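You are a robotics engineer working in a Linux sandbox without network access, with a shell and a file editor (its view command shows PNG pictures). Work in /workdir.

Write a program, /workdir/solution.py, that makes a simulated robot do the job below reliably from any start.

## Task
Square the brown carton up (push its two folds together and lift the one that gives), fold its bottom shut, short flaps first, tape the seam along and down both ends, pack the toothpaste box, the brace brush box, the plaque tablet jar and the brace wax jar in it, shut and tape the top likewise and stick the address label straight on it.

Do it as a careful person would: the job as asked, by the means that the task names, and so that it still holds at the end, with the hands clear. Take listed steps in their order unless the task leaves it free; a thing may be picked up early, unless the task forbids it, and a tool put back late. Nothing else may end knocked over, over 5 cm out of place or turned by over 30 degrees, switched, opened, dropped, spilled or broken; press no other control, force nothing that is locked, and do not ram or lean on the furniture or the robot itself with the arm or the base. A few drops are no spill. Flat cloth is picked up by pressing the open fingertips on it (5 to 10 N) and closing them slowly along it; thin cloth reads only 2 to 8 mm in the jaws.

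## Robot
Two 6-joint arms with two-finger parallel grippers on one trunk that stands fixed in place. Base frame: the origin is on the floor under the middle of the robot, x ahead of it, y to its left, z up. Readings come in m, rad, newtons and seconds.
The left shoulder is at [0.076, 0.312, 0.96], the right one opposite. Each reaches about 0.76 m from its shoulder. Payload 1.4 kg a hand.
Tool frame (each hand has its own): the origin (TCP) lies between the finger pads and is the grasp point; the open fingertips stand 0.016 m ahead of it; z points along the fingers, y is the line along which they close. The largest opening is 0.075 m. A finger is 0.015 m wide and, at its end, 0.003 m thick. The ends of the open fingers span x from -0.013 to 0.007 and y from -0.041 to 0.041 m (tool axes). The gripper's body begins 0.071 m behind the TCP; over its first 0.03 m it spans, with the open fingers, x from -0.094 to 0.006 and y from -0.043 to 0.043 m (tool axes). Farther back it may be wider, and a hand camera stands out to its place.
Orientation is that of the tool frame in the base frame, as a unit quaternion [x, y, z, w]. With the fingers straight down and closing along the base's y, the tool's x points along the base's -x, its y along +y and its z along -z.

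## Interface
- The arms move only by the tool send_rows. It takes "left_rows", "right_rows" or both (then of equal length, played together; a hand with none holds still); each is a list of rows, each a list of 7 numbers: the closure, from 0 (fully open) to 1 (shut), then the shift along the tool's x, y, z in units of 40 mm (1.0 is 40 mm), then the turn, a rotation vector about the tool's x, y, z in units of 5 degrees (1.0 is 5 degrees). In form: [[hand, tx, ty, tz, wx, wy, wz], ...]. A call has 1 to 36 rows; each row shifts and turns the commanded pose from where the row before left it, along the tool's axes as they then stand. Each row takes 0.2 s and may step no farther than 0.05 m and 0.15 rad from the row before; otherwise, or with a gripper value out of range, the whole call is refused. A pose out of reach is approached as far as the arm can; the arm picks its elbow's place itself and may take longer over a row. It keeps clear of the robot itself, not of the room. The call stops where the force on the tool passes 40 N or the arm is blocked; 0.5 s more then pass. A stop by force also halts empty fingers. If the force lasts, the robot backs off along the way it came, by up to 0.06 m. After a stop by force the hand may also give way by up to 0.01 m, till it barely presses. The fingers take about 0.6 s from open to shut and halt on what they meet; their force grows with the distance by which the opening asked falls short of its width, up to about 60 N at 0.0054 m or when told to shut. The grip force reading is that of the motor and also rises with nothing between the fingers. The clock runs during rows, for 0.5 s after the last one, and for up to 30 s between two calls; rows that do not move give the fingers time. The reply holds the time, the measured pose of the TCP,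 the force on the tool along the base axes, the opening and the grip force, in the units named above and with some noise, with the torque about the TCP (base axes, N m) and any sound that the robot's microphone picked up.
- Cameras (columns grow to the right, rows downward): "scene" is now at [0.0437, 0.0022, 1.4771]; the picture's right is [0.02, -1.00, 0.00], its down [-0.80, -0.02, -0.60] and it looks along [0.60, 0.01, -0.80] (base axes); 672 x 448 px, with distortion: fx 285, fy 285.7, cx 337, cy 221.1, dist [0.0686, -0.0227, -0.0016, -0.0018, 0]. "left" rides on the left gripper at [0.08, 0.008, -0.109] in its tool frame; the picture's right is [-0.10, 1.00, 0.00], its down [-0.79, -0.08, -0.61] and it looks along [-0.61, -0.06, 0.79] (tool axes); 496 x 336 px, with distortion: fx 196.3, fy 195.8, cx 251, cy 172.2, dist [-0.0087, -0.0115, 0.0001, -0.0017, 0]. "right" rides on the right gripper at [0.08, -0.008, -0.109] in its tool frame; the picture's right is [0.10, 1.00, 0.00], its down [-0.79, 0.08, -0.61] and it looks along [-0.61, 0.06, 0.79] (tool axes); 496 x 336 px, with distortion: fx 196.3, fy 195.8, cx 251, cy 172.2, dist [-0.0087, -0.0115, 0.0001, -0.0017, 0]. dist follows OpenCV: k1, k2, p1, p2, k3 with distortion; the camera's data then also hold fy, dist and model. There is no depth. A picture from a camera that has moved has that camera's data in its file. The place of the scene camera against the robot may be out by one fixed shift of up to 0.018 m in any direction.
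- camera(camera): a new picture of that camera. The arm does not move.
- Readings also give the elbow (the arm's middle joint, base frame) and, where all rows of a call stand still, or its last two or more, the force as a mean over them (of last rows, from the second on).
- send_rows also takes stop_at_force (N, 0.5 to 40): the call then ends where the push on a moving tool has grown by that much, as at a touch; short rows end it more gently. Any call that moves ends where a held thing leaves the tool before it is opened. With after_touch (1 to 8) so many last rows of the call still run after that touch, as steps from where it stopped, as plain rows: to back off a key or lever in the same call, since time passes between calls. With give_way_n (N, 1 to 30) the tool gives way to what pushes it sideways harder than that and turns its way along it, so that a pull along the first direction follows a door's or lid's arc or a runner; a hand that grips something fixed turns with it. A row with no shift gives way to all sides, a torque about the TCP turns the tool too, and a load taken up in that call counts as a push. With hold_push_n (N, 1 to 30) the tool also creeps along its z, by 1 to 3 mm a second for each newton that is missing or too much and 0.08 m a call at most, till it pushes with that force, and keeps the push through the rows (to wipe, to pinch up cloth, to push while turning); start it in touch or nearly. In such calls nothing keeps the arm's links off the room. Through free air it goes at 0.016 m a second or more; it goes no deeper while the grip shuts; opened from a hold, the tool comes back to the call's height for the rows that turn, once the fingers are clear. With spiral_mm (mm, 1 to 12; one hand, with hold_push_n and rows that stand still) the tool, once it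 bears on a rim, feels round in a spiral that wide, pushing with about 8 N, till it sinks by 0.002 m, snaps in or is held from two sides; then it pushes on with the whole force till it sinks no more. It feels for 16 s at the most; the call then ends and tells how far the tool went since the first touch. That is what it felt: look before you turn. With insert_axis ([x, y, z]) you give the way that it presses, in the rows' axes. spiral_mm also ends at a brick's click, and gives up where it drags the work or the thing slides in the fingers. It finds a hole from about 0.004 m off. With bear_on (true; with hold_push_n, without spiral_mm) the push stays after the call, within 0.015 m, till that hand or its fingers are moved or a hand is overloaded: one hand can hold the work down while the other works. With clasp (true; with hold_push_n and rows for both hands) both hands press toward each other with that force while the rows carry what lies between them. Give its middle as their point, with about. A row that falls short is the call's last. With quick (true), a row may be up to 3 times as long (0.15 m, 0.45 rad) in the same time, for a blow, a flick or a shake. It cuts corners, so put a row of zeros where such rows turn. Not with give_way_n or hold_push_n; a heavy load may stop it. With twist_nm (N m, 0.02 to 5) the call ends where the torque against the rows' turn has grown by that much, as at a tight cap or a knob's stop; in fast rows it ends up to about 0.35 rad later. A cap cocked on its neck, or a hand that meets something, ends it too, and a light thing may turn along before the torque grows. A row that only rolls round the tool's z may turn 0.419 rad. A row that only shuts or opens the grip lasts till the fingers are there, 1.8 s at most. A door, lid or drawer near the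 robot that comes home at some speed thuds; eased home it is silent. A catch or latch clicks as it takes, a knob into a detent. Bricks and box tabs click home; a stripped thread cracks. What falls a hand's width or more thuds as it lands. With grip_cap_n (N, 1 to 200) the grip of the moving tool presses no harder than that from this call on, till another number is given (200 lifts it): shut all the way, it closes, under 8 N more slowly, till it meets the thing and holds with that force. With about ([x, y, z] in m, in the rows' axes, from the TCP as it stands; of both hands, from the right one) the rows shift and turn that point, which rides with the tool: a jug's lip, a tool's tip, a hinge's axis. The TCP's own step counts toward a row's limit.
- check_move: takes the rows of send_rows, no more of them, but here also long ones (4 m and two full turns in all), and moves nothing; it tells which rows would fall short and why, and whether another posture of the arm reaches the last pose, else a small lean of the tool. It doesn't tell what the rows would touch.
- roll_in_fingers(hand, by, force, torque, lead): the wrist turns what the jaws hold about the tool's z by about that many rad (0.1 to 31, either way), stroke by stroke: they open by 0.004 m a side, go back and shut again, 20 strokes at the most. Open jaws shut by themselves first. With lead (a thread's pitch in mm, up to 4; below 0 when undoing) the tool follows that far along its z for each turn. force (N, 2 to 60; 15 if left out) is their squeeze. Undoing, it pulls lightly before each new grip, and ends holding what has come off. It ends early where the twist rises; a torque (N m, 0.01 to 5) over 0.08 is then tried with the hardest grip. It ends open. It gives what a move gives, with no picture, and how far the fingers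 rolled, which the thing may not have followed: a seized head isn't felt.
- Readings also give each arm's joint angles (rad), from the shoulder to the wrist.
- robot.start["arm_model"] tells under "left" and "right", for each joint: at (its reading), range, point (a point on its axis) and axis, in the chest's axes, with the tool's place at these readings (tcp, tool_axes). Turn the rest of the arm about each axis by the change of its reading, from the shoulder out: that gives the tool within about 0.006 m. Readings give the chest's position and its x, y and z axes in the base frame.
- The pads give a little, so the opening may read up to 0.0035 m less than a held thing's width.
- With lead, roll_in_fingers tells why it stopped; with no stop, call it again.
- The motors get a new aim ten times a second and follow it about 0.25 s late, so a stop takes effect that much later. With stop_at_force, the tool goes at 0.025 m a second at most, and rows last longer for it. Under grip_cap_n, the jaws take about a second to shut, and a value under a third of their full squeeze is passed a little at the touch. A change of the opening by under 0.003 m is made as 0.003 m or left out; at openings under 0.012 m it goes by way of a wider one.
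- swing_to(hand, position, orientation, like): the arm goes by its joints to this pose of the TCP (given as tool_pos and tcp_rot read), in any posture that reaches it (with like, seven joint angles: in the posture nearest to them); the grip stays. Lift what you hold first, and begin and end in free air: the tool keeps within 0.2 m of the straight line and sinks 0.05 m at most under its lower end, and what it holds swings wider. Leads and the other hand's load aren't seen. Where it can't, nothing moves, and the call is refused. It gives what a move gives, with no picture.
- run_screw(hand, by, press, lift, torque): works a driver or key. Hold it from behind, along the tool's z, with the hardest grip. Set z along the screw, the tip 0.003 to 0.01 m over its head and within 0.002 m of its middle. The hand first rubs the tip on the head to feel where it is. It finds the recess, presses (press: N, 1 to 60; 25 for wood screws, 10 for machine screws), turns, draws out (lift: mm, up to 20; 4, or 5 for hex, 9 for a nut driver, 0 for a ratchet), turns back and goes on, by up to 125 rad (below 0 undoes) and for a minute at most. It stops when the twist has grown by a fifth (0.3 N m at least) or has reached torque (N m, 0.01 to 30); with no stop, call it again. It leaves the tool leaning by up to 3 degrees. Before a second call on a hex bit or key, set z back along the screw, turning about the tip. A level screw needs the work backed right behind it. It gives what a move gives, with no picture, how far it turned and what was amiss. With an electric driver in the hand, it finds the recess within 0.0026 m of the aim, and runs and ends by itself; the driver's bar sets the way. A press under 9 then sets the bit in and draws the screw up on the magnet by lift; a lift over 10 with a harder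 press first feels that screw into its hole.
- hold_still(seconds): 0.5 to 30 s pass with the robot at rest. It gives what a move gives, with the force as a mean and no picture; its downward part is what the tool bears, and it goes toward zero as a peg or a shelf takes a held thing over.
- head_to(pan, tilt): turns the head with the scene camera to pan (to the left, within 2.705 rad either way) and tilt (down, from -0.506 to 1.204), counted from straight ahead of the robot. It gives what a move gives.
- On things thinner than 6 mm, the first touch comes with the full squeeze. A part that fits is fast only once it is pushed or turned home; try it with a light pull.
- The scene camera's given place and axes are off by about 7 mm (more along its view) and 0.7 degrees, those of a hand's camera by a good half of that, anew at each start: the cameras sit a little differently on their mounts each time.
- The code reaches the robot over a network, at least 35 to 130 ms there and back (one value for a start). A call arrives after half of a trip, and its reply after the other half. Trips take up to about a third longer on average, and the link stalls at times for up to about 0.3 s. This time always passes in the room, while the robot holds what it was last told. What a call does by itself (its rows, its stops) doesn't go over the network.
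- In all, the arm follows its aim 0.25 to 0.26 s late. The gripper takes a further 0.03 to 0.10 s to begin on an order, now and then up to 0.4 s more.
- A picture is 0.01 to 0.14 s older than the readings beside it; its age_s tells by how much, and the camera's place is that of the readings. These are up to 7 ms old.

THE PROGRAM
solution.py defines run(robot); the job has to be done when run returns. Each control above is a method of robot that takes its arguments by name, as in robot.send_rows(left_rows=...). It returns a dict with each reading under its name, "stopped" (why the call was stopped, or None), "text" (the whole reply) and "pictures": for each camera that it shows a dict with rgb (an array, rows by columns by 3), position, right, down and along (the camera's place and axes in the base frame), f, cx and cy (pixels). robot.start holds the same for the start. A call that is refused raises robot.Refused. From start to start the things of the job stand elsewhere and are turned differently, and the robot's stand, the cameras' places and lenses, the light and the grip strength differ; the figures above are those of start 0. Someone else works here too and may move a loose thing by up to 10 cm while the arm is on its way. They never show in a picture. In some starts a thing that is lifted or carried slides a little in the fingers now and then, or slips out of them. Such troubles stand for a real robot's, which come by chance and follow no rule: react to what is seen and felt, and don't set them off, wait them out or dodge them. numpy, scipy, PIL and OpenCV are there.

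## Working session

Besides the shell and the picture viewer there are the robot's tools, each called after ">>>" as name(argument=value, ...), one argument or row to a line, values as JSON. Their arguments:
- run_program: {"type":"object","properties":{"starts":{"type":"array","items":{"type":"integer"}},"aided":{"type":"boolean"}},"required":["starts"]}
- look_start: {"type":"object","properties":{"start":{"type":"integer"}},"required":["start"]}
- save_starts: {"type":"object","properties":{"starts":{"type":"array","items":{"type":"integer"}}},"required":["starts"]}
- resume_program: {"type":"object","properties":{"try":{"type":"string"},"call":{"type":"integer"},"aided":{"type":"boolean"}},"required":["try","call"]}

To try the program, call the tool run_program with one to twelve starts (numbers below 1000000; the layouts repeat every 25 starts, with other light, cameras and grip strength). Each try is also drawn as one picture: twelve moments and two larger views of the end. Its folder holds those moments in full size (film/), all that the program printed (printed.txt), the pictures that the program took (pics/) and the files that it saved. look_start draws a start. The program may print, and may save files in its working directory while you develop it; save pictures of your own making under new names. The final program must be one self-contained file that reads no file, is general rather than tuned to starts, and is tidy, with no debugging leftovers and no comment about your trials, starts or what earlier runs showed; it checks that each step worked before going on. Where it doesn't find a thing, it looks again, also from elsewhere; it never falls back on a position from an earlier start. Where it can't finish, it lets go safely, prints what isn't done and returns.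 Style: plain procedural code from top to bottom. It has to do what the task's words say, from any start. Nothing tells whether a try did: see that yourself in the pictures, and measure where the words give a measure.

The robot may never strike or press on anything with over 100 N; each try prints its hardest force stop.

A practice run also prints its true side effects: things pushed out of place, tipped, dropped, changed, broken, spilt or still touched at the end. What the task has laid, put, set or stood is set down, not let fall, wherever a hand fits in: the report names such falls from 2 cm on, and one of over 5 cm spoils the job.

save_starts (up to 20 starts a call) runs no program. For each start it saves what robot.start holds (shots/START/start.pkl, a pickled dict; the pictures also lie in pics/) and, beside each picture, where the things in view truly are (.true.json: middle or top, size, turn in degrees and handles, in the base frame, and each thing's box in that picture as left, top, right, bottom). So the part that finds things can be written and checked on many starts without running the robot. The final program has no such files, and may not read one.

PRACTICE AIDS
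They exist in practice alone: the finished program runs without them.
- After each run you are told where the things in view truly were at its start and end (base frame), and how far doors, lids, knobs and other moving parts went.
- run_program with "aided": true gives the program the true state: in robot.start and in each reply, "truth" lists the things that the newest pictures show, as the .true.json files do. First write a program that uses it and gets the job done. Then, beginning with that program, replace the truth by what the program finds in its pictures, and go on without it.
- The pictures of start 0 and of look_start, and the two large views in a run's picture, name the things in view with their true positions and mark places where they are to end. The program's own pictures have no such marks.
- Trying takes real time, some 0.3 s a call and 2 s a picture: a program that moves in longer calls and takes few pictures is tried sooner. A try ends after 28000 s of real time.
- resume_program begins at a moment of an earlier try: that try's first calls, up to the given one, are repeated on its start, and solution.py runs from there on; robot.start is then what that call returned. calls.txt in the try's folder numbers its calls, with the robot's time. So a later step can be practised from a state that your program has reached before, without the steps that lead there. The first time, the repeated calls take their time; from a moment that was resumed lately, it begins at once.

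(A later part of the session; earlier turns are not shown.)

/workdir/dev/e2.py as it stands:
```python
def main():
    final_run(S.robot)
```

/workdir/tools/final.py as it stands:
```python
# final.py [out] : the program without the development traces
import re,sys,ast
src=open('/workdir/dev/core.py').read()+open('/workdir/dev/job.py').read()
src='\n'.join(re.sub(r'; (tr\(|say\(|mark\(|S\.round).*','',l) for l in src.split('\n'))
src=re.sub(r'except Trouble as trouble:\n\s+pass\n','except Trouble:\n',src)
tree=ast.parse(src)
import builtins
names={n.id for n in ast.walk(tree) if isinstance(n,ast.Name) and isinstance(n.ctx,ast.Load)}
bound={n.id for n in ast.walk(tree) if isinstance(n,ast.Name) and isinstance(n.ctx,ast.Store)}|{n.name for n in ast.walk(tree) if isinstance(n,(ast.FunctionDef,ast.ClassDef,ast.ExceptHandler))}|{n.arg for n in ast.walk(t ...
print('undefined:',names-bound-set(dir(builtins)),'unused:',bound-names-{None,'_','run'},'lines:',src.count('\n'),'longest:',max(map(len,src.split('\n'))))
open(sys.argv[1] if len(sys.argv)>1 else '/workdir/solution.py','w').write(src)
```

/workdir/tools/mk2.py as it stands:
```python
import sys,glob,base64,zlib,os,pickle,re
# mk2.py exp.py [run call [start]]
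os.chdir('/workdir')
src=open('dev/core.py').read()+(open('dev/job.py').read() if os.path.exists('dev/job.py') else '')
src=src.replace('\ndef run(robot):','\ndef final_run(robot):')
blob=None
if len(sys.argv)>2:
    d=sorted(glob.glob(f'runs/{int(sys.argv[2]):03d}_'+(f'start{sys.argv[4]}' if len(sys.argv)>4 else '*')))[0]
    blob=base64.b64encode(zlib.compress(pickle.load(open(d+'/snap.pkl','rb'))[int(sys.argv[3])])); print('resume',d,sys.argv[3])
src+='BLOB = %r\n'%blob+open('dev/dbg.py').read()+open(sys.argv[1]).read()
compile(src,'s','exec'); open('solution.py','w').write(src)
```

```bash
cd /workdir && cut -c1-200 runs/136_start3422/log.txt; sed -n 575,1108p dev/job.py
```

```text
[229]   gun scene (array([ 685, -297]), -180, -1, 0) [np.float64(1.12), np.float64(2.25), np.float64(1.53), np.float64(1.53)]
[229]   move None
[229]   lean [ 0.09 -0.15 -0.98] 7.0
[229]   draw [ 573 -281  797] [-139    9    0] 0
[234] on roll [-2  0  2]
[235] drawn [-148    8    0]
[238]   scene ['20/46', '20/45', '19/45', '17/42', '21/46'] 0.54
[239]   gun scene (array([ 541, -317]), 168, -1, 0) [np.float64(1.12), np.float64(2.25), np.float64(1.29), np.float64(1.48)]
[239]   move ('from the far side', array([ 300, -382]), 60)
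[241]   gun right (array([ 540, -323]), 162, -1, 0) [np.float64(0.88), np.float64(1.31), np.float64(1.0), 0]
[243]   gun scene (array([ 546, -316]), 171, -1, 0) [np.float64(1.12), np.float64(2.25), np.float64(1.29), np.float64(1.48)]
[247]   low False
[255]   gun scene (array([ 285, -376]), 57, -1, 0) [np.float64(1.25), np.float64(1.88), np.float64(1.15), np.float64(1.04)]
[255]   move ('plain', array([ 565, -310]), 84)
[261]   low False
[269]   gun scene (array([ 550, -306]), 81, -1, 0) [np.float64(1.38), np.float64(2.12), np.float64(1.3), np.float64(1.48)]
[269]   move ('plain', array([ 565, -310]), 84)
[275] raised [ 546 -318 1004] 22.0 15
[276] hangs [ 548 -304 1043] 22.0 14
[278] turned [ 428 -274 1064] 21.7 52
[280] low [ 369 -275  802] 22.0 53
[282] laid [ 353 -275  767] 22.0 11
[286]   gun scene (array([ 420, -270]), -3, 1, 0) [np.float64(2.0), np.float64(1.5), np.float64(1.36), np.float64(1.43)]
[286]   move ('plain', array([ 565, -310]), 84)
[292]   low True
[299]   gun scene (array([ 564, -317]), 84, 1, 0) [np.float64(2.12), np.float64(1.5), np.float64(1.55), np.float64(1.36)]
[299] MARK parked [465   8] yaw 54.8 skew 92.5 [90 90 90 90] err  
def slide(points, goals, turns, force):
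    """Press both shut hands on the carton at two points and slide them to two goals."""
    swing(**{s: at(s, points[s] + 0.09 * Z, turns[s], gap=0) for s in SIDES})
    go(**{s: at(s, points[s] + 0.02 * Z, turns[s]) for s in SIDES})
    go(**{s: [at(s, points[s] - 0.002 * Z, turns[s]), at(s, points[s], turns[s], -force * Z)] for s in SIDES}, step=0.005)
    lag = {s: np.zeros(3) for s in SIDES}
    for share in (0.34, 0.67, 1, 1, 1):
        wanted = goals(share)
        go(**{s: at(s, wanted[s] + lag[s], turns[s], -force * Z) for s in SIDES}, step=0.01)
        errors = {s: (wanted[s] - tips(s)) * V(1, 1, 0) for s in SIDES}
        lag = {s: lag[s] + 0.8 * errors[s] for s in SIDES}
        if share == 1 and max(map(size, errors.values())) < 0.004:
            break
    go(**{s: at(s, tips(s), turns[s], -force / 2 * Z) for s in SIDES}, step=0.012)
    go(**{s: at(s, tips(s) + 0.06 * Z, turns[s]) for s in SIDES}, step=0.02)


def drag(box, c, yaw, spots, turns, force):
    """Slide the carton to a place and yaw by pressing on two spots of it."""
    def goals(share):
        moved = carton(box.c + share * (c - box.c), box.yaw + share * (yaw - box.yaw), box.skew)
        return {s: within(moved, *spots[s]) for s in SIDES}
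    slide(goals(0), goals, turns, force)
    box.c, box.yaw = on_table(c), yaw


def make_room():
    """Bring the gun and the flat carton apart, so that a hand fits at each fold."""
    S.gun = find_gun()
    behind = S.spot[0] + 0.13 - hub(S.gun)[0]
    beside = S.gun.c[1] + 0.066 * abs(sin(S.gun.yaw)) - (S.spot[1] - 0.335)
    if behind > 0.012 or beside > 0.008:
        move_gun("plain", SimpleNamespace(c=on_table(V(S.gun.c[0] + max(behind, 0), min(S.gun.c[1], S.spot[1] - 0.335))), yaw=0, side=1))
    for _ in range(3):
        box = find_carton(S.box, skew=0.2, flaps=0.3)
        if size(box.c - S.spot) < 0.015 and abs(box.yaw) < 6:
            return
        drag(box, S.spot, 0, {"left": (0, 0.04, 0.01), "right": (0, -0.17, 0.012)},
             {"left": lean(-45, 15), "right": lean(20, 15)}, 4)
    box = find_carton(S.box, skew=0.2, flaps=0.3)
    require(size(box.c - S.spot) < 0.03 and abs(box.yaw) < 12, "the flat carton does not slide")


# Angle of the lifted wall, push toward the left fold, push down, and the hand's tilt.
RAISING = ((26, 14, 0, 19.5), (32, 11, 0, 19.5), (45, 8, 0, 19.5), (58, 6, 0, 23), (70, 5, 0, 27), (80, 4.5, 0, 31),
           (90, 4.5, 3, 31), (97, 4.5, 9, 31))
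OVERBENDING = ((105, 3, 8.5, 31), (115, 1, 7.5, 31), (125, 0, 6.5, 31), (133, 0, 6, 31), (139, 0, 6, 31))


def square_up():
    """The left hand stops the left fold. The right one pushes the right fold toward it, lifts it and overbends it."""
    if S.box.skew > 165:
        make_room()
    box, opened = S.box, 180 - S.box.skew
    G, x = rz(box.yaw), -0.035
    RL, RR = G @ lean(-90, 26, -90), G @ lean(90, 19.5, 90)
    start = V(x, -0.242, 0)

    def stop(push, down=18):
        return at("left", within(box, x, 0.111, 0.002), RL, G @ V(0, -push, -down))

    def arc(angle, push, down=0, tilt=19.5, clear=0.0):
        risen = V(0, WIDTH * (1 - cos(angle)), WIDTH * sin(angle) - 0.005)
        force = push * unit(V(0, WIDTH + LENGTH, 0) - risen) - down * Z
        return at("right", within(box, *(start + risen + V(0, -clear, clear))), G @ lean(90, tilt, 90), G @ force, 0.015)

    def fold():
        return relative(box, tips("right")) - start

    swing(left=at("left", within(box, x, 0.114, 0.07), RL, gap=0), right=arc(opened, 0, clear=0.06), wait=1)
    require(glance("left") and size(S.box.c - box.c) < 0.012, "the carton has moved")
    go(left=at("left", within(box, x, 0.112, 0.018), RL), right=arc(opened, 0, clear=0.022), step=0.02)
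    go(left=[at("left", within(box, x, 0.111, 0.002), RL, 4 * RL[:, 2]), stop(0)], step=0.005)
    if opened < 15:
        go(right=at("right", within(box, x, -0.266, 0.002), RR, 3 * RR[:, 2]), step=0.005)
        start[2] = relative(box, tips("right"))[2]; tr("table", mm(relative(box, tips("left"))), mm(relative(box, tips("right"))))
        go(right=at("right", within(box, x, -0.238, start[2] - 0.002), RR, G @ V(0, 3, -3)), step=0.005)
        start[1] = relative(box, tips("left"))[1] - 0.353
        go(left=stop(4), right=arc(2, 7, 2), step=0.005)
        start[1] += fold()[1]; tr("2", mm(relative(box, tips("left"))), mm(relative(box, tips("right"))))
        go(left=stop(5), right=arc(8, 7), step=0.005)
        go(left=stop(12), right=arc(10, 18), step=0.01, turn=2.3); tr("10", mm(fold()))
        require(fold()[1] < 0.025, "the finger slipped off the carton's fold")
        go(right=arc(20, 17), step=0.006, turn=2.3); tr("20", mm(fold()))
        require(fold()[1] < 0.035, "the finger slipped off the carton's fold")
    go(left=[stop(7)] * 3 + [stop(4, 14)], right=[arc(*stage) for stage in RAISING if stage[0] > opened], step=0.01, turn=2.3); tr("97", mm(fold()))
    go(left=[at("left", within(box, x, 0.135, 0.04), RL), at("left", within(box, x, 0.25, 0.12), RL),
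             at("left", within(box, x, 0.33, 0.2), G @ lean(-90, 10, -90))], step=0.03); tr("free", mm(fold()))
    go(right=[arc(*stage) for stage in OVERBENDING], step=0.01); tr("139", mm(fold()))
    bent = 180 - np.degrees(np.arcsin(min((fold()[2] + 0.005) / WIDTH, 1)))
    slid = fold()[1] - WIDTH * (1 - cos(bent))
    start[1] += slid
    go(right=[arc(angle, 0, 1, 31) for angle in (130, 120, 110, 100)] + [arc(95, 0, 0, 35, clear=0.04)], step=0.015)
    box = recheck(variant(c=within(box, 0, slid + 0.005, 0), skew=max(235 - bent, 99)), skew=6); say("  felt", round(bent), mm(slid))
    require(box.skew < 106, "the carton did not stay square")


def pinching(slant, pitch):
    """Jaws that close across a level flap from the front left, then pitched down toward the far side."""
    return rot(Y, pitch) @ lean(-slant, 90, 90)


def stand_up():
    """Pinch the uppermost near flap of the lying carton and swing the carton onto its far end."""
    if not S.box.lying:
        return
    box, yaw, lower = S.box, 10, S.box.lower
    G, spot = rz(box.yaw), V(-0.095, 0.01, 0)
    roof, R = carton_quads(box)[0].mean(0), rz(box.yaw) @ pinching(47, 30)
    middle, goal = roof - 0.0718 * Z, S.stand
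    foot = HINGE[0] + (BOARD if lower else FLAP[0])

    def swung(share, clear=0.012, over=0):
        c, B = middle + share * (goal - middle), rz(box.yaw + share * (yaw - box.yaw))
        c[2] = TABLE + foot * sin(90 * share) + 0.0735 * cos(90 * share) + clear
        return at("left", c + B @ rot(Y, 90 * share) @ (spot + 0.0718 * Z), B @ pinching(47, max(30, 90 * share + over)))

    swing(left=at("left", roof + G @ (spot + V(-0.05, 0.02, 0.06)), R, gap=0.056), wait=1)
    require(glance("left") and size(S.box.c - box.c) < 0.012, "the carton has moved")
    go(left=[at("left", roof + G @ (spot + shift), R) for shift in (V(-0.04, 0.015, -0.008), V(0, 0, -0.008))], step=0.015)
    go(left=at("left", roof + G @ (spot + V(0.004, 0, 0.012)), R, gap=0.015), step=0.005)
    grip("left", 0, cap=20, thing="carton"); tr("pinched", opening("left"))
    go(left=[swung(share) for share in (0.1, 0.2, 0.33, 0.5)] + [swung(share, 0.02, 8) for share in (0.65, 0.8, 1)], step=0.015, turn=5.7); tr("hang")
    go(left=swung(1, -0.002), step=0.005, turn=2.3); tr("down")
    grip("left", 0.05)
    p, R = aim("left")
    go(left=(p - 0.07 * R[:, 2], R), step=0.02)
    recheck(carton(goal, yaw, box.skew + 4 * (not lower), lower=lower), reach=0.06, skew=4)


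def variant(**changes):
    return SimpleNamespace(**{**vars(S.box), **changes})


def best_angle(views, box, flap):
    """The carton with one flap at whichever of its usual angles fits all the views best."""
    def merit(rival):
        expect(rival, place=0.005, yaw=2, skew=1, flaps=5)
        return sum(sight(view, shape_of(rival)).score for view in views)

    angles = [box.upper[flap]] + [angle for angle in (0, 27, 52, 88) if abs(angle - box.upper[flap]) > 12]
    return max((changed(box, np.r_[np.zeros(4), (angle - box.upper[flap]) * np.eye(4)[flap]]) for angle in angles), key=merit)


def recheck(guess, *doubtful, reach=0.05, **doubts):
    """Find the opened carton in the scene picture, look at it from both hands, and read the doubtful flaps' angles."""
    box = find_carton(guess, reach=reach, **doubts)
    views = [S.view]
    for side, s in MIRROR.items():
        swing(**{side: facing(within(box, 0, 0, 0.12), lean(50 * s, 25), 0.33)}, wait=1)
        views.append(look(side))
    rest()
    if doubtful:
        for flap in doubtful:
            box = best_angle(views, box, flap)
        expect(box, flaps=5)
    require(all(glance(view.name, view) for view in views[not doubtful:]), "the carton has moved")
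    return S.box


# ---------------------------------------------------------------- folding the flaps

FAR, LEFT, NEAR, RIGHT = range(4)
LEVER = 0.054


def crease(box, flap):
    """The middle of a flap's crease, on the inner face, and the directions out of the carton and along the crease."""
    a, b = carton_quads(box)[3 * flap + 1, :2]
    out = np.cross(unit(b - a), Z)
    return (a + b) / 2 - out * BOARD / 2, out, unit(b - a)


def leading(R, out, angle, gap):
    """From between the fingertips to the edge that touches a flap at this angle: the outer pad's, if the jaws are open."""
    x, y, _ = np.clip(5 * (out * cos(angle) + Z * sin(angle)) @ R, -1, 1)
    return R @ V(-0.0015 - 0.0065 * x, np.sign(out @ R[:, 1]) * gap / 2 if gap else -0.003 * y, 0)


def on_flap(side, flap, R, angle, reach, push=0.0, clear=0.0, inward=0.0, lift=0.0, gap=0.0, lead=0.0):
    """Fingertips on a flap's outer face, this far from the crease, pushing across it and level inward, and leading it by an angle.

    Short flaps are pushed toward the long diagonal, which squares a skewed carton instead of collapsing it.
    """
    c, out, along = crease(S.box, flap)
    c = c + flap % 2 * np.interp(S.box.skew, [90, 97, 100, 120], [0, 0.008, 0.022, 0.028]) * along
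    normal, radial = out * cos(angle + lead) + Z * sin(angle + lead), Z * cos(angle + lead) - out * sin(angle + lead)
    point = c + reach * radial + (BOARD + clear) * normal - leading(R, out, angle, gap) + lift * Z
    line = unit((S.box.c - c) * V(1, 1, 0))
    return at(side, point, R, (push * cos(angle) + inward) * line - push * sin(angle) * Z, gap)


def felt(side, flap, near):
    """The angle of the flap that this hand's tips lie on, and how far from the crease they lie."""
    c, out, _ = crease(S.box, flap)
    d = tips(side) + leading(pose(side)[1], out, near, S.gap[side]) - c
    d = V(d[2], -d @ out)
    return wrap(heading(d) - 80) + 80 + np.degrees(np.arcsin(min(BOARD / size(d), 1))), size(d)


def toward(flap, tilt, roll=0):
    """A hand that leans in over a flap from outside."""
    return lean(S.box.yaw + 90 * flap + 180, tilt, roll)


def break_crease(side, flap, R, gap, push, brace):
    """Bend a fresh crease with a pad, pushing harder as long as it resists. brace(force) is the other hand's way point."""
    other, angle, reach, most = SIDES[side == "left"], max(S.box.upper[flap], 0), LEVER, push + 6
    go(**{side: on_flap(side, flap, R, angle, reach, gap=gap), other: brace(0)}, step=0.005)
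    for _ in range(10):
        force = push * np.interp(angle, [25, 55], [1, 0.7])
        go(**{side: on_flap(side, flap, R, angle, reach, force, gap=gap, lead=12), other: brace(force * cos(angle + 18))}, step=0.005)
        before, (angle, lever) = angle, felt(side, flap, angle); tr(f"bend {flap} {force:.1f} {angle:.0f}:{lever*1000:.0f}", mm(relative(S.box, tips(side))), mm(relative(S.box, tips(other))))
        require(0.033 < lever < 0.074, "the finger slipped on a flap")
        if angle > 58:
            return
        reach = np.clip(reach + 0.6 * (LEVER - lever), LEVER - 0.008, LEVER + 0.012)
        if angle < before + 8:
            push = min(push + 1.5, most)
    require(angle > 45, "a flap does not fold")


def break_short_creases():
    """Bend one short flap after the other with the pads of open jaws, while the other hand backs the carton."""
    flaps, G = {"left": LEFT, "right": RIGHT}, rz(S.box.yaw)
    turns = {s: G @ rot(Y, -25) @ G.T @ toward(flaps[s], 12, 90 * MIRROR[s]) for s in SIDES}

    def astride(side, angle, reach, **how):
        return on_flap(side, flaps[side], turns[side], angle, reach, gap=0.055, **how)

    left, right = S.box.upper[[LEFT, RIGHT]]
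    if min(left, right) > 17:
        return
    swing(**{s: astride(s, 0, 0.057, clear=0.02, lift=0.05) for s in SIDES})
    if right < 17:
        go(right=astride("right", 0, 0.057, clear=0.018), left=astride("left", 0, 0.026, clear=0.018), step=0.02)
        break_crease("right", RIGHT, turns["right"], 0.055, 6, lambda force: astride("left", 0, 0.026, inward=force))
        go(right=[astride("right", 50, 0.055), astride("right", 35, 0.05, clear=0.004)],
           left=[astride("left", 0, 0.026), astride("left", 0, 0.035, clear=0.01)], step=0.01)
    go(right=astride("right", 35, 0.024, clear=0.006), left=astride("left", 0, 0.057, clear=0.01), step=0.01)
    break_crease("left", LEFT, turns["left"], 0.055, 6, lambda force: astride("right", 35, 0.024, inward=force))
    go(left=[astride("left", 45, 0.055), astride("left", 30, 0.057, clear=0.01), astride("left", 30, 0.057, clear=0.01, lift=0.05)],
< truncated lines 271-287 >
....006); tr("120", [round(felt(s, flaps[s], 120)[0]) for s in SIDES])
    go(**{s: [way(s, 135, push=4), way(s, 150, push=5), way(s, 168, push=6)] for s in SIDES}, step=0.004); tr("168", [round(felt(s, flaps[s], 160)[0]) for s in SIDES])
    go(**{s: [way(s, angle) for angle in (155, 140, 120, 100, 80)] + [way(s, 70, clear=0.015, lift=0.07)] for s in SIDES}, step=0.01)
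    box = recheck(variant(upper=V(0, 87, 0, 87), skew=93), LEFT, RIGHT, flaps=(4, 8, 4, 8))
    require(min(box.upper[[LEFT, RIGHT]]) > 80, "the short flaps do not stay down")


def turn_carton():
    """Bring the standing carton to where it is taped, unless it is there. While its top is open, carry it by a long flap."""
    box, c, yaw = S.box, S.bench.c, S.bench.yaw
    flap, angle, apart = (FAR, box.upper[FAR], 0.036) if box.upper[NEAR] > 20 else (NEAR, 0, 0.05)

    def way(share, lift=0.0, gap=None):
        moved = changed(box, np.r_[share * (c - box.c)[:2], share * (yaw - box.yaw), np.zeros(5)])
        (middle, out, _), A = crease(moved, flap), rz(moved.yaw) @ rot(Y, -angle)
        point = middle + out * BOARD / 2 + A @ V(0, 0.01, 0.042 + lift) + 0.06 * sin(angle) * (lift > 0.05) * Z
        return at("left", point, A @ pinching(45, 90), gap=gap)

    if size(box.c - c) < 0.03 and abs(box.yaw - yaw) < 10:
        return
    if angle > 70:
        return bring_round(c, yaw)
    swing(left=way(0, 0.07, apart), wait=1)
    require(glance("left") and size(S.box.c - box.c) < 0.012, "the carton has moved")
    go(left=[way(0, 0.045), way(0)], step=0.015)
    grip("left", 0.015)
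    grip("left", 0, cap=25, thing="carton")
    go(left=[way(share, 0.003) for share in (0.25, 0.5, 0.75, 1)], step=0.012, turn=4)
    go(left=way(1, -0.001), step=0.005)
    grip("left", apart - 0.005)
    go(left=[way(1, 0.045), way(1, 0.07)], step=0.02)
    box = recheck(variant(c=c, yaw=yaw))
    require(size(box.c - c) < 0.025 and abs(box.yaw - yaw) < 8, "the carton did not come along")


def along_seam(tilt):
    """The left hand leaning in over the carton's left end, with its jaws across the seam."""
    return lean(S.box.yaw - 90, tilt)


def over_far_flap(outward):
    """The left hand along the far flap, leaning away from the right one."""
    return rot(rz(S.box.yaw) @ Y, outward) @ along_seam(30)


def fold_near_flap():
    """The right hand folds the near flap while the shut left one backs the carton low on the far flap."""
    R = toward(NEAR, 28, -90)

    def near(angle, reach, **how):
        return on_flap("right", NEAR, R, angle, reach, gap=0.035, **how)

    def back(**how):
        return on_flap("left", FAR, over_far_flap(33), 0, 0.026, **how)

    if S.box.upper[NEAR] > 38:
        return
    turn_carton()
    swing(left=back(clear=0.025, lift=0.08), right=near(0, LEVER, clear=0.018, lift=0.05))
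    go(left=back(clear=0.018), right=near(0, LEVER, clear=0.015), step=0.02)
    break_crease("right", NEAR, R, 0.035, 8, lambda force: back(inward=force))
    go(right=[near(78, 0.05, push=6), near(90, 0.046, push=10)], left=[back(), back(clear=0.01)], step=0.005); tr("near down", np.round(felt("right", NEAR, 90), 3))
    go(right=[near(70, 0.046, clear=0.005), near(50, 0.052, clear=0.01), near(50, 0.052, clear=0.02, lift=0.05)],
       left=[back(clear=0.02), back(clear=0.025, lift=0.08)], step=0.01)
    box = recheck(variant(upper=V(0, 88, 52, 88)), NEAR, flaps=(4, 3, 8, 3))
    require(box.upper[NEAR] > 38, "the near flap does not stay folded")


def fold_far_flap():
    """The right hand's open jaws hold the near flap, the short flaps and the carton down; the left hand folds the far flap."""
    R = toward(NEAR, 35, -90)

    def far(angle, reach, **how):
        return on_flap("left", FAR, over_far_flap(12), angle, reach, gap=0.04, **how)

    def hold(lift=0.0, away=0.0, down=0.0, inward=0.0):
        c, out, _ = crease(S.box, NEAR)
        point = c + (0.01 + away - 0.025 * cos(35)) * out + (0.004 + lift - 0.025 * sin(35)) * Z
        return at("right", point, R, -inward * out - down * Z, gap=0.05)

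    if S.box.upper[FAR] > 38:
        return
    turn_carton()
    swing(left=far(0, 0.057, clear=0.018, lift=0.05), right=hold(0.09, 0.013))
    go(left=far(0, 0.057, clear=0.015), right=hold(0.05, 0.008), step=0.02)
    go(right=[hold(0.02, 0.007, 3), hold(0.003, 0.003, 10), hold(down=14)], step=0.005); tr("cradle", mm(relative(S.box, tips("right"))))
    require(tips("right")[2] < crease(S.box, NEAR)[0][2], "the near flap does not go down")
    break_crease("left", FAR, over_far_flap(12), 0.04, 8, lambda force: hold(down=14, inward=max(force - 4, 0)))
    go(left=[far(78, 0.048, push=6), far(90, 0.042, push=11)], right=hold(down=12), step=0.005); tr("far down", np.round(felt("left", FAR, 90), 3))
    go(left=[far(70, 0.04, clear=0.005), far(50, 0.05, clear=0.01), far(50, 0.05, clear=0.02, lift=0.05)],
       right=[hold(0.01, 0, 5), hold(0.04, 0.008), hold(0.09, 0.023)], step=0.01)
    box = recheck(variant(upper=V(50, 88, 52, 88)), FAR, flaps=(10, 3, 6, 3))
    require(min(box.upper[[FAR, NEAR]]) > 35, "the long flaps do not stay folded")


# ---------------------------------------------------------------- taping

END, TAIL = LENGTH / 2 + BOARD + 0.012, (0.043, 0.048)


def on_top(v, u, height=0.0):
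    """A point over the shut long flaps."""
    return within(S.box, v, u, crease(S.box, FAR)[0][2] - TABLE + BOARD + height)


def rolling(u, height, pitch, along=0.0, down=0.0, v=0.0):
    """The upright gun with its roller's axle at this place by the seam and its handle pitched forward."""
    G = rz(S.box.yaw)
    axes = G @ rot(X, -pitch) @ np.array([[0, 0, -1], [0, -1, 0], [-1, 0, 0]])
    return holding(on_top(v, u, height), axes, G @ V(0, along, -down))


def aside():
    """The upright gun beside the carton: higher than its top, and low over the table, where it is turned over."""
    return [rolling(-0.16, height, 0, v=-0.11) for height in (0.04, TABLE + 0.06 - on_top(0, 0)[2])]


def straddle(height, down=0.0, back=0.0):
    """The left hand's open jaws on both long flaps, pushing down and back toward the right end."""
    return at("left", on_top(0, 0.065, height), along_seam(35), rz(S.box.yaw) @ V(0, -back, -down), 0.07)


def steady(height, down=0.0, v=0.05):
    """The shut left hand on the far flap, out of the gun's way."""
    return at("left", on_top(v, 0.02, height), lean(-82, 60, -30), -down * Z, 0)


def rips():
    """How often the tape has been heard to come off its roll, as it does while it is being laid."""
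    return S.heard.count("rip")


def seat_gun():
    """Learn from the outlines of its red hub and handle how the gun sits between the pads. Tells whether they were seen."""
    def project(t):
        return pixels(view, p + (marks - t[:3]) @ lean(t[4], t[3], 180) @ R.T).T[::-1]

    def misfit(t):
        rows, columns = project(t)
        return np.r_[map_coordinates(depth, (rows, columns), order=1, mode="nearest") * np.clip(rows / 4 - 1, 0, 1), t[1] / 0.002, t[4] / 2]

    def share(result):
        shown = project(result.x)[0] > 8
        return (abs(result.fun[:-2][shown]) < 1.5).sum() / max(shown.sum(), 20)

    view, (p, R) = look("right"), pose("right")
    red = cv2.medianBlur(coloured(view, "red").astype(np.uint8), 5)
    depth = cv2.GaussianBlur(cv2.distanceTransform(red, cv2.DIST_L2, 5) - cv2.distanceTransform(1 - red, cv2.DIST_L2, 5), (0, 0), 1)
    marks = np.array([V(0.1233 + 0.0334 * cos(a), 0.0244 + 0.0334 * sin(a), 0.0292) for a in range(80, 281, 8)]
                     + [V(0.0693, y, 0.0156) for y in np.linspace(-0.005, 0.004, 8)]
                     + [V(x, y, 0.0136) for x in (0.061, 0.064) for y in (-0.0097, 0.0097)])
    best = max((least_squares(misfit, V(x, 0, z, tilt, 0), x_scale=V(1, 1, 1, 1000, 1000), loss="soft_l1")
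                for x in (0.03, 0.047) for z in (-0.002, 0.014) for tilt in (10, 30)), key=lambda result: share(result) - result.cost / 100)
    offset, tilt = best.x[:3] * V(1, 0, 1), best.x[3]; say("  seat", mm(best.x[:3] - GRASPS["reversed"][0]), round(tilt - 20, 1), round(best.x[4], 1), round(share(best), 2), round(best.cost, 1), mm((ROLLER - offset) @ rot(Y, 20 - tilt) - ROLLER + GRASPS['reversed'][0]))
    roller = lean(0, tilt, 180).T @ (ROLLER - offset)
    if share(best) > 0.8 and size(roller - S.pivot["right"]) > 0.005:
        S.grasp, S.pivot["right"] = (offset, lean(0, tilt, 180)), roller
    return share(best) > 0.8


def shut_long_flaps():
    """Bring the upright gun before the right end, then press both long flaps down with the left hand."""
    swing(right=aside()[1])
    require(seat_gun(), "the tape gun has slid in the fingers")
    go(right=[rolling(-0.16, -TAIL[0], 0, v=-0.04), rolling(-END - 0.02, -TAIL[0], -8)], step=0.03)
    swing(left=straddle(0.1), wait=1)
    require(glance("left") or S.box.upper.min() > 80, "the carton has moved")
    require(seat_gun(), "the tape gun has slid in the fingers")
    go(left=straddle(0.04), right=rolling(-END - 0.02, -TAIL[0], -8), step=0.015)
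    go(left=[straddle(0.025, 2), straddle(0.012, 8), straddle(0, 16)], step=0.005); tr("straddle", mm(relative(S.box, tips("left") - on_top(0, 0) + S.box.c)))


def tape_first_end(push):
    """Roll up the right end, hop over its edge and roll on to the middle. Tells whether the tape came along."""
    seat_gun()
    go(right=[rolling(-END + 0.003, -TAIL[0], -8), rolling(-END, -TAIL[0], -8, push)], left=[straddle(0, 16), straddle(0, 16, push - 3)], step=0.004); tr("press", *where())
    go(right=[rolling(-END, -0.02, -8, push, -0.5), rolling(-END, -0.012, -8, push - 1)], step=0.004); tr("up", *where())
    before = rips()
    go(right=[rolling(-END - 0.003, -0.011, -8), rolling(-END - 0.003, 0.006, -5), rolling(-END + 0.006, 0.02, -3)], left=straddle(0, 16), step=0.005)
    for u in (-0.089, -0.076):
        seat_gun()
        go(right=[rolling(u, 0.02, 0), rolling(u, 0.008, 0), rolling(u, 0.01, 0, 0, push)], step=0.004); tr("land", *where())
        if held_gun()[0][2] > on_top(0, 0)[2] - 0.003:
            break
        go(right=[rolling(-END - 0.003, 0.006, -5), rolling(-END + 0.006, 0.025, -3)], step=0.005)
    go(right=rolling(-0.015, 0.01, 0, 0.5, push), step=0.006); tr("mid", *where())
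    if rips() > before + 1:
        return True
    go(right=[rolling(-0.015, 0.03, 0), rolling(-END - 0.015, 0.03, -5), rolling(-END - 0.015, -TAIL[0], -8)], step=0.012)


def tape_seam(push):
    """Roll on from the middle while the gun pitches forward. Tells whether the tape came along."""
    seat_gun()
    before = rips()
    go(right=[rolling(-0.015, 0.01, 0, 0, push), rolling(0.03, 0.01, 15, 0, push), rolling(0.08, 0.01, 45, 0, push)], step=0.006, turn=3); tr("late", *where())
    if rips() > before + 3:
        return True
    go(right=[rolling(0.08, 0.03, 45), rolling(-0.015, 0.03, 0)], step=0.012)
    go(right=rolling(-0.015, 0.01, 0), step=0.004)


def tape_second_end(push):
    """Roll to the edge, hop over it and roll down the left end. Tells whether the tape came along."""
    seat_gun()
    go(right=rolling(0.098, 0.01, 52, 0.3, push), step=0.004); tr("end", *where())
    top, before = (held_gun()[0] - on_top(0, 0))[2] - 0.012, rips()
    go(right=[rolling(0.1, top + 0.014, 52), rolling(END + 0.006, top + 0.008, 52), rolling(END + 0.006, top - 0.009, 52)], step=0.004); tr("edge", *where())
    seat_gun()
    go(right=[rolling(END, top - 0.009, 52, -1), rolling(END, top - 0.011, 52, 2 - push), rolling(END, top - 0.014, 52, -push, 0.5),
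              rolling(END, -TAIL[1], 52, -push, 0.5)], step=0.004); tr("down", *where())
    if rips() > before:
        return True
    go(right=[rolling(END + 0.012, -TAIL[1], 52), rolling(END + 0.012, 0.03, 52), rolling(0.075, 0.03, 52)], step=0.012)
    go(right=[rolling(0.075, 0.01, 52), rolling(0.075, 0.01, 52, 0, push)], step=0.004)


def cut_tape():
    """Pitch the gun back till its blade cuts the tape, and take both hands off."""
    for pitch in (42, 32, 22):
        before = len(S.heard)
        go(right=rolling(END + 0.0004 * (45 - pitch), 0.002 - TAIL[1], pitch, -3), step=0.004, turn=2); tr("cut", pitch, *where())
        if S.heard[before:][-1:] == ["snap"]:
            break
    go(right=[rolling(END + 0.012, 0.002 - TAIL[1], pitch), rolling(END + 0.025, 0.002 - TAIL[1], 40)], step=0.01); tr("off", *where())
    go(left=[steady(0.003, 6), steady(0.008), steady(0.06, v=0.09)], step=0.008)
    rest("left")
    go(right=[rolling(END + 0.03, 0.05, 30), rolling(0, 0.05, 10), *aside()], step=0.03)
    seat_gun()


def tail(side, R):
    """Look from a hand at its end of the carton. Tells whether the middle is more orange than the bare card beside it."""
    def warmth(*across):
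        colours = sample(view, np.array([on_top(v, end, -depth) for v in across for depth in np.linspace(0.012, 0.03, 7)]))
        return colours[:, 0] - colours[:, 2]

    end = -MIRROR[side] * (LENGTH / 2 + BOARD)
    swing(**{side: facing(on_top(0, end, -0.02), R, 0.26)}, wait=1)
    view = look(side)
    rest(side)
    glance(side, view)
    view = develop(side, view.picture); say("  tail", side, np.round(np.percentile(warmth(-0.008, 0, 0.008), [0, 20, 50]) - np.median(warmth(-0.05, -0.04, 0.04, 0.05)), 2))
    return np.percentile(warmth(-0.008, 0, 0.008), 20) > np.median(warmth(-0.05, -0.04, 0.04, 0.05)) + 0.07


def check_tape():
    """Look at the seam from the head and at each end from a hand. Tells whether there is tape on all three."""
    find_carton(variant(upper=np.full(4, 90.0)), reach=0.04, flaps=1)
    seam = np.array([on_top(v, u) for v in (-0.008, 0.008) for u in np.linspace(-0.09, 0.09, 19)])
    return coloured(S.view, "orange", seam).mean() > 0.9 and tail("left", along_seam(25)) and tail("right", lean(80, 45, -30))


def tape():
    """One strip up the right end, along the seam and down the left end, while the left hand holds the carton."""
    park_gun()
    turn_carton()
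    take_gun("reversed")
    lift_gun()
    roller = S.pivot["right"]
    require(seat_gun() and size(S.pivot["right"] - roller) < 0.012, "the tape gun has slid in the fingers")
    shut_long_flaps()
    S.heard, S.taped = [], True
    require(any(tape_first_end(push) for push in (7, 8.5, 10)), "the tape does not stick")
    go(left=[straddle(0.004, 8), straddle(0.008), straddle(0.05)], step=0.008)
    go(left=[at("left", on_top(0.08, 0.1, 0.06), along_seam(45), gap=0), steady(0.05, v=0.12)])
    require(any(tape_seam(push) for push in (7, 8.5)), "the tape does not stick")
    go(left=[steady(0.03), steady(0.01)], step=0.015)
    go(left=[steady(0), steady(0, 19)], step=0.005); tr("hold", mm(relative(S.box, tips("left") - on_top(0, 0) + S.box.c)))
    down = any(tape_second_end(push) for push in (7, 8.5))
    try:
        cut_tape()
        lay_gun(S.parking)
    except Trouble:
        let_go(); say("MISHAP after the strip")
    require(check_tape() and down, "the tape does not hold")
```

```bash
cd /workdir; python3 tools/final.py && cp solution.py tmp/clean4.py && wc -l solution.py && python3 tools/mk2.py dev/e2.py
```

```text
undefined: set() unused: set() lines: 2071 longest: 150
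2071 solution.py
```

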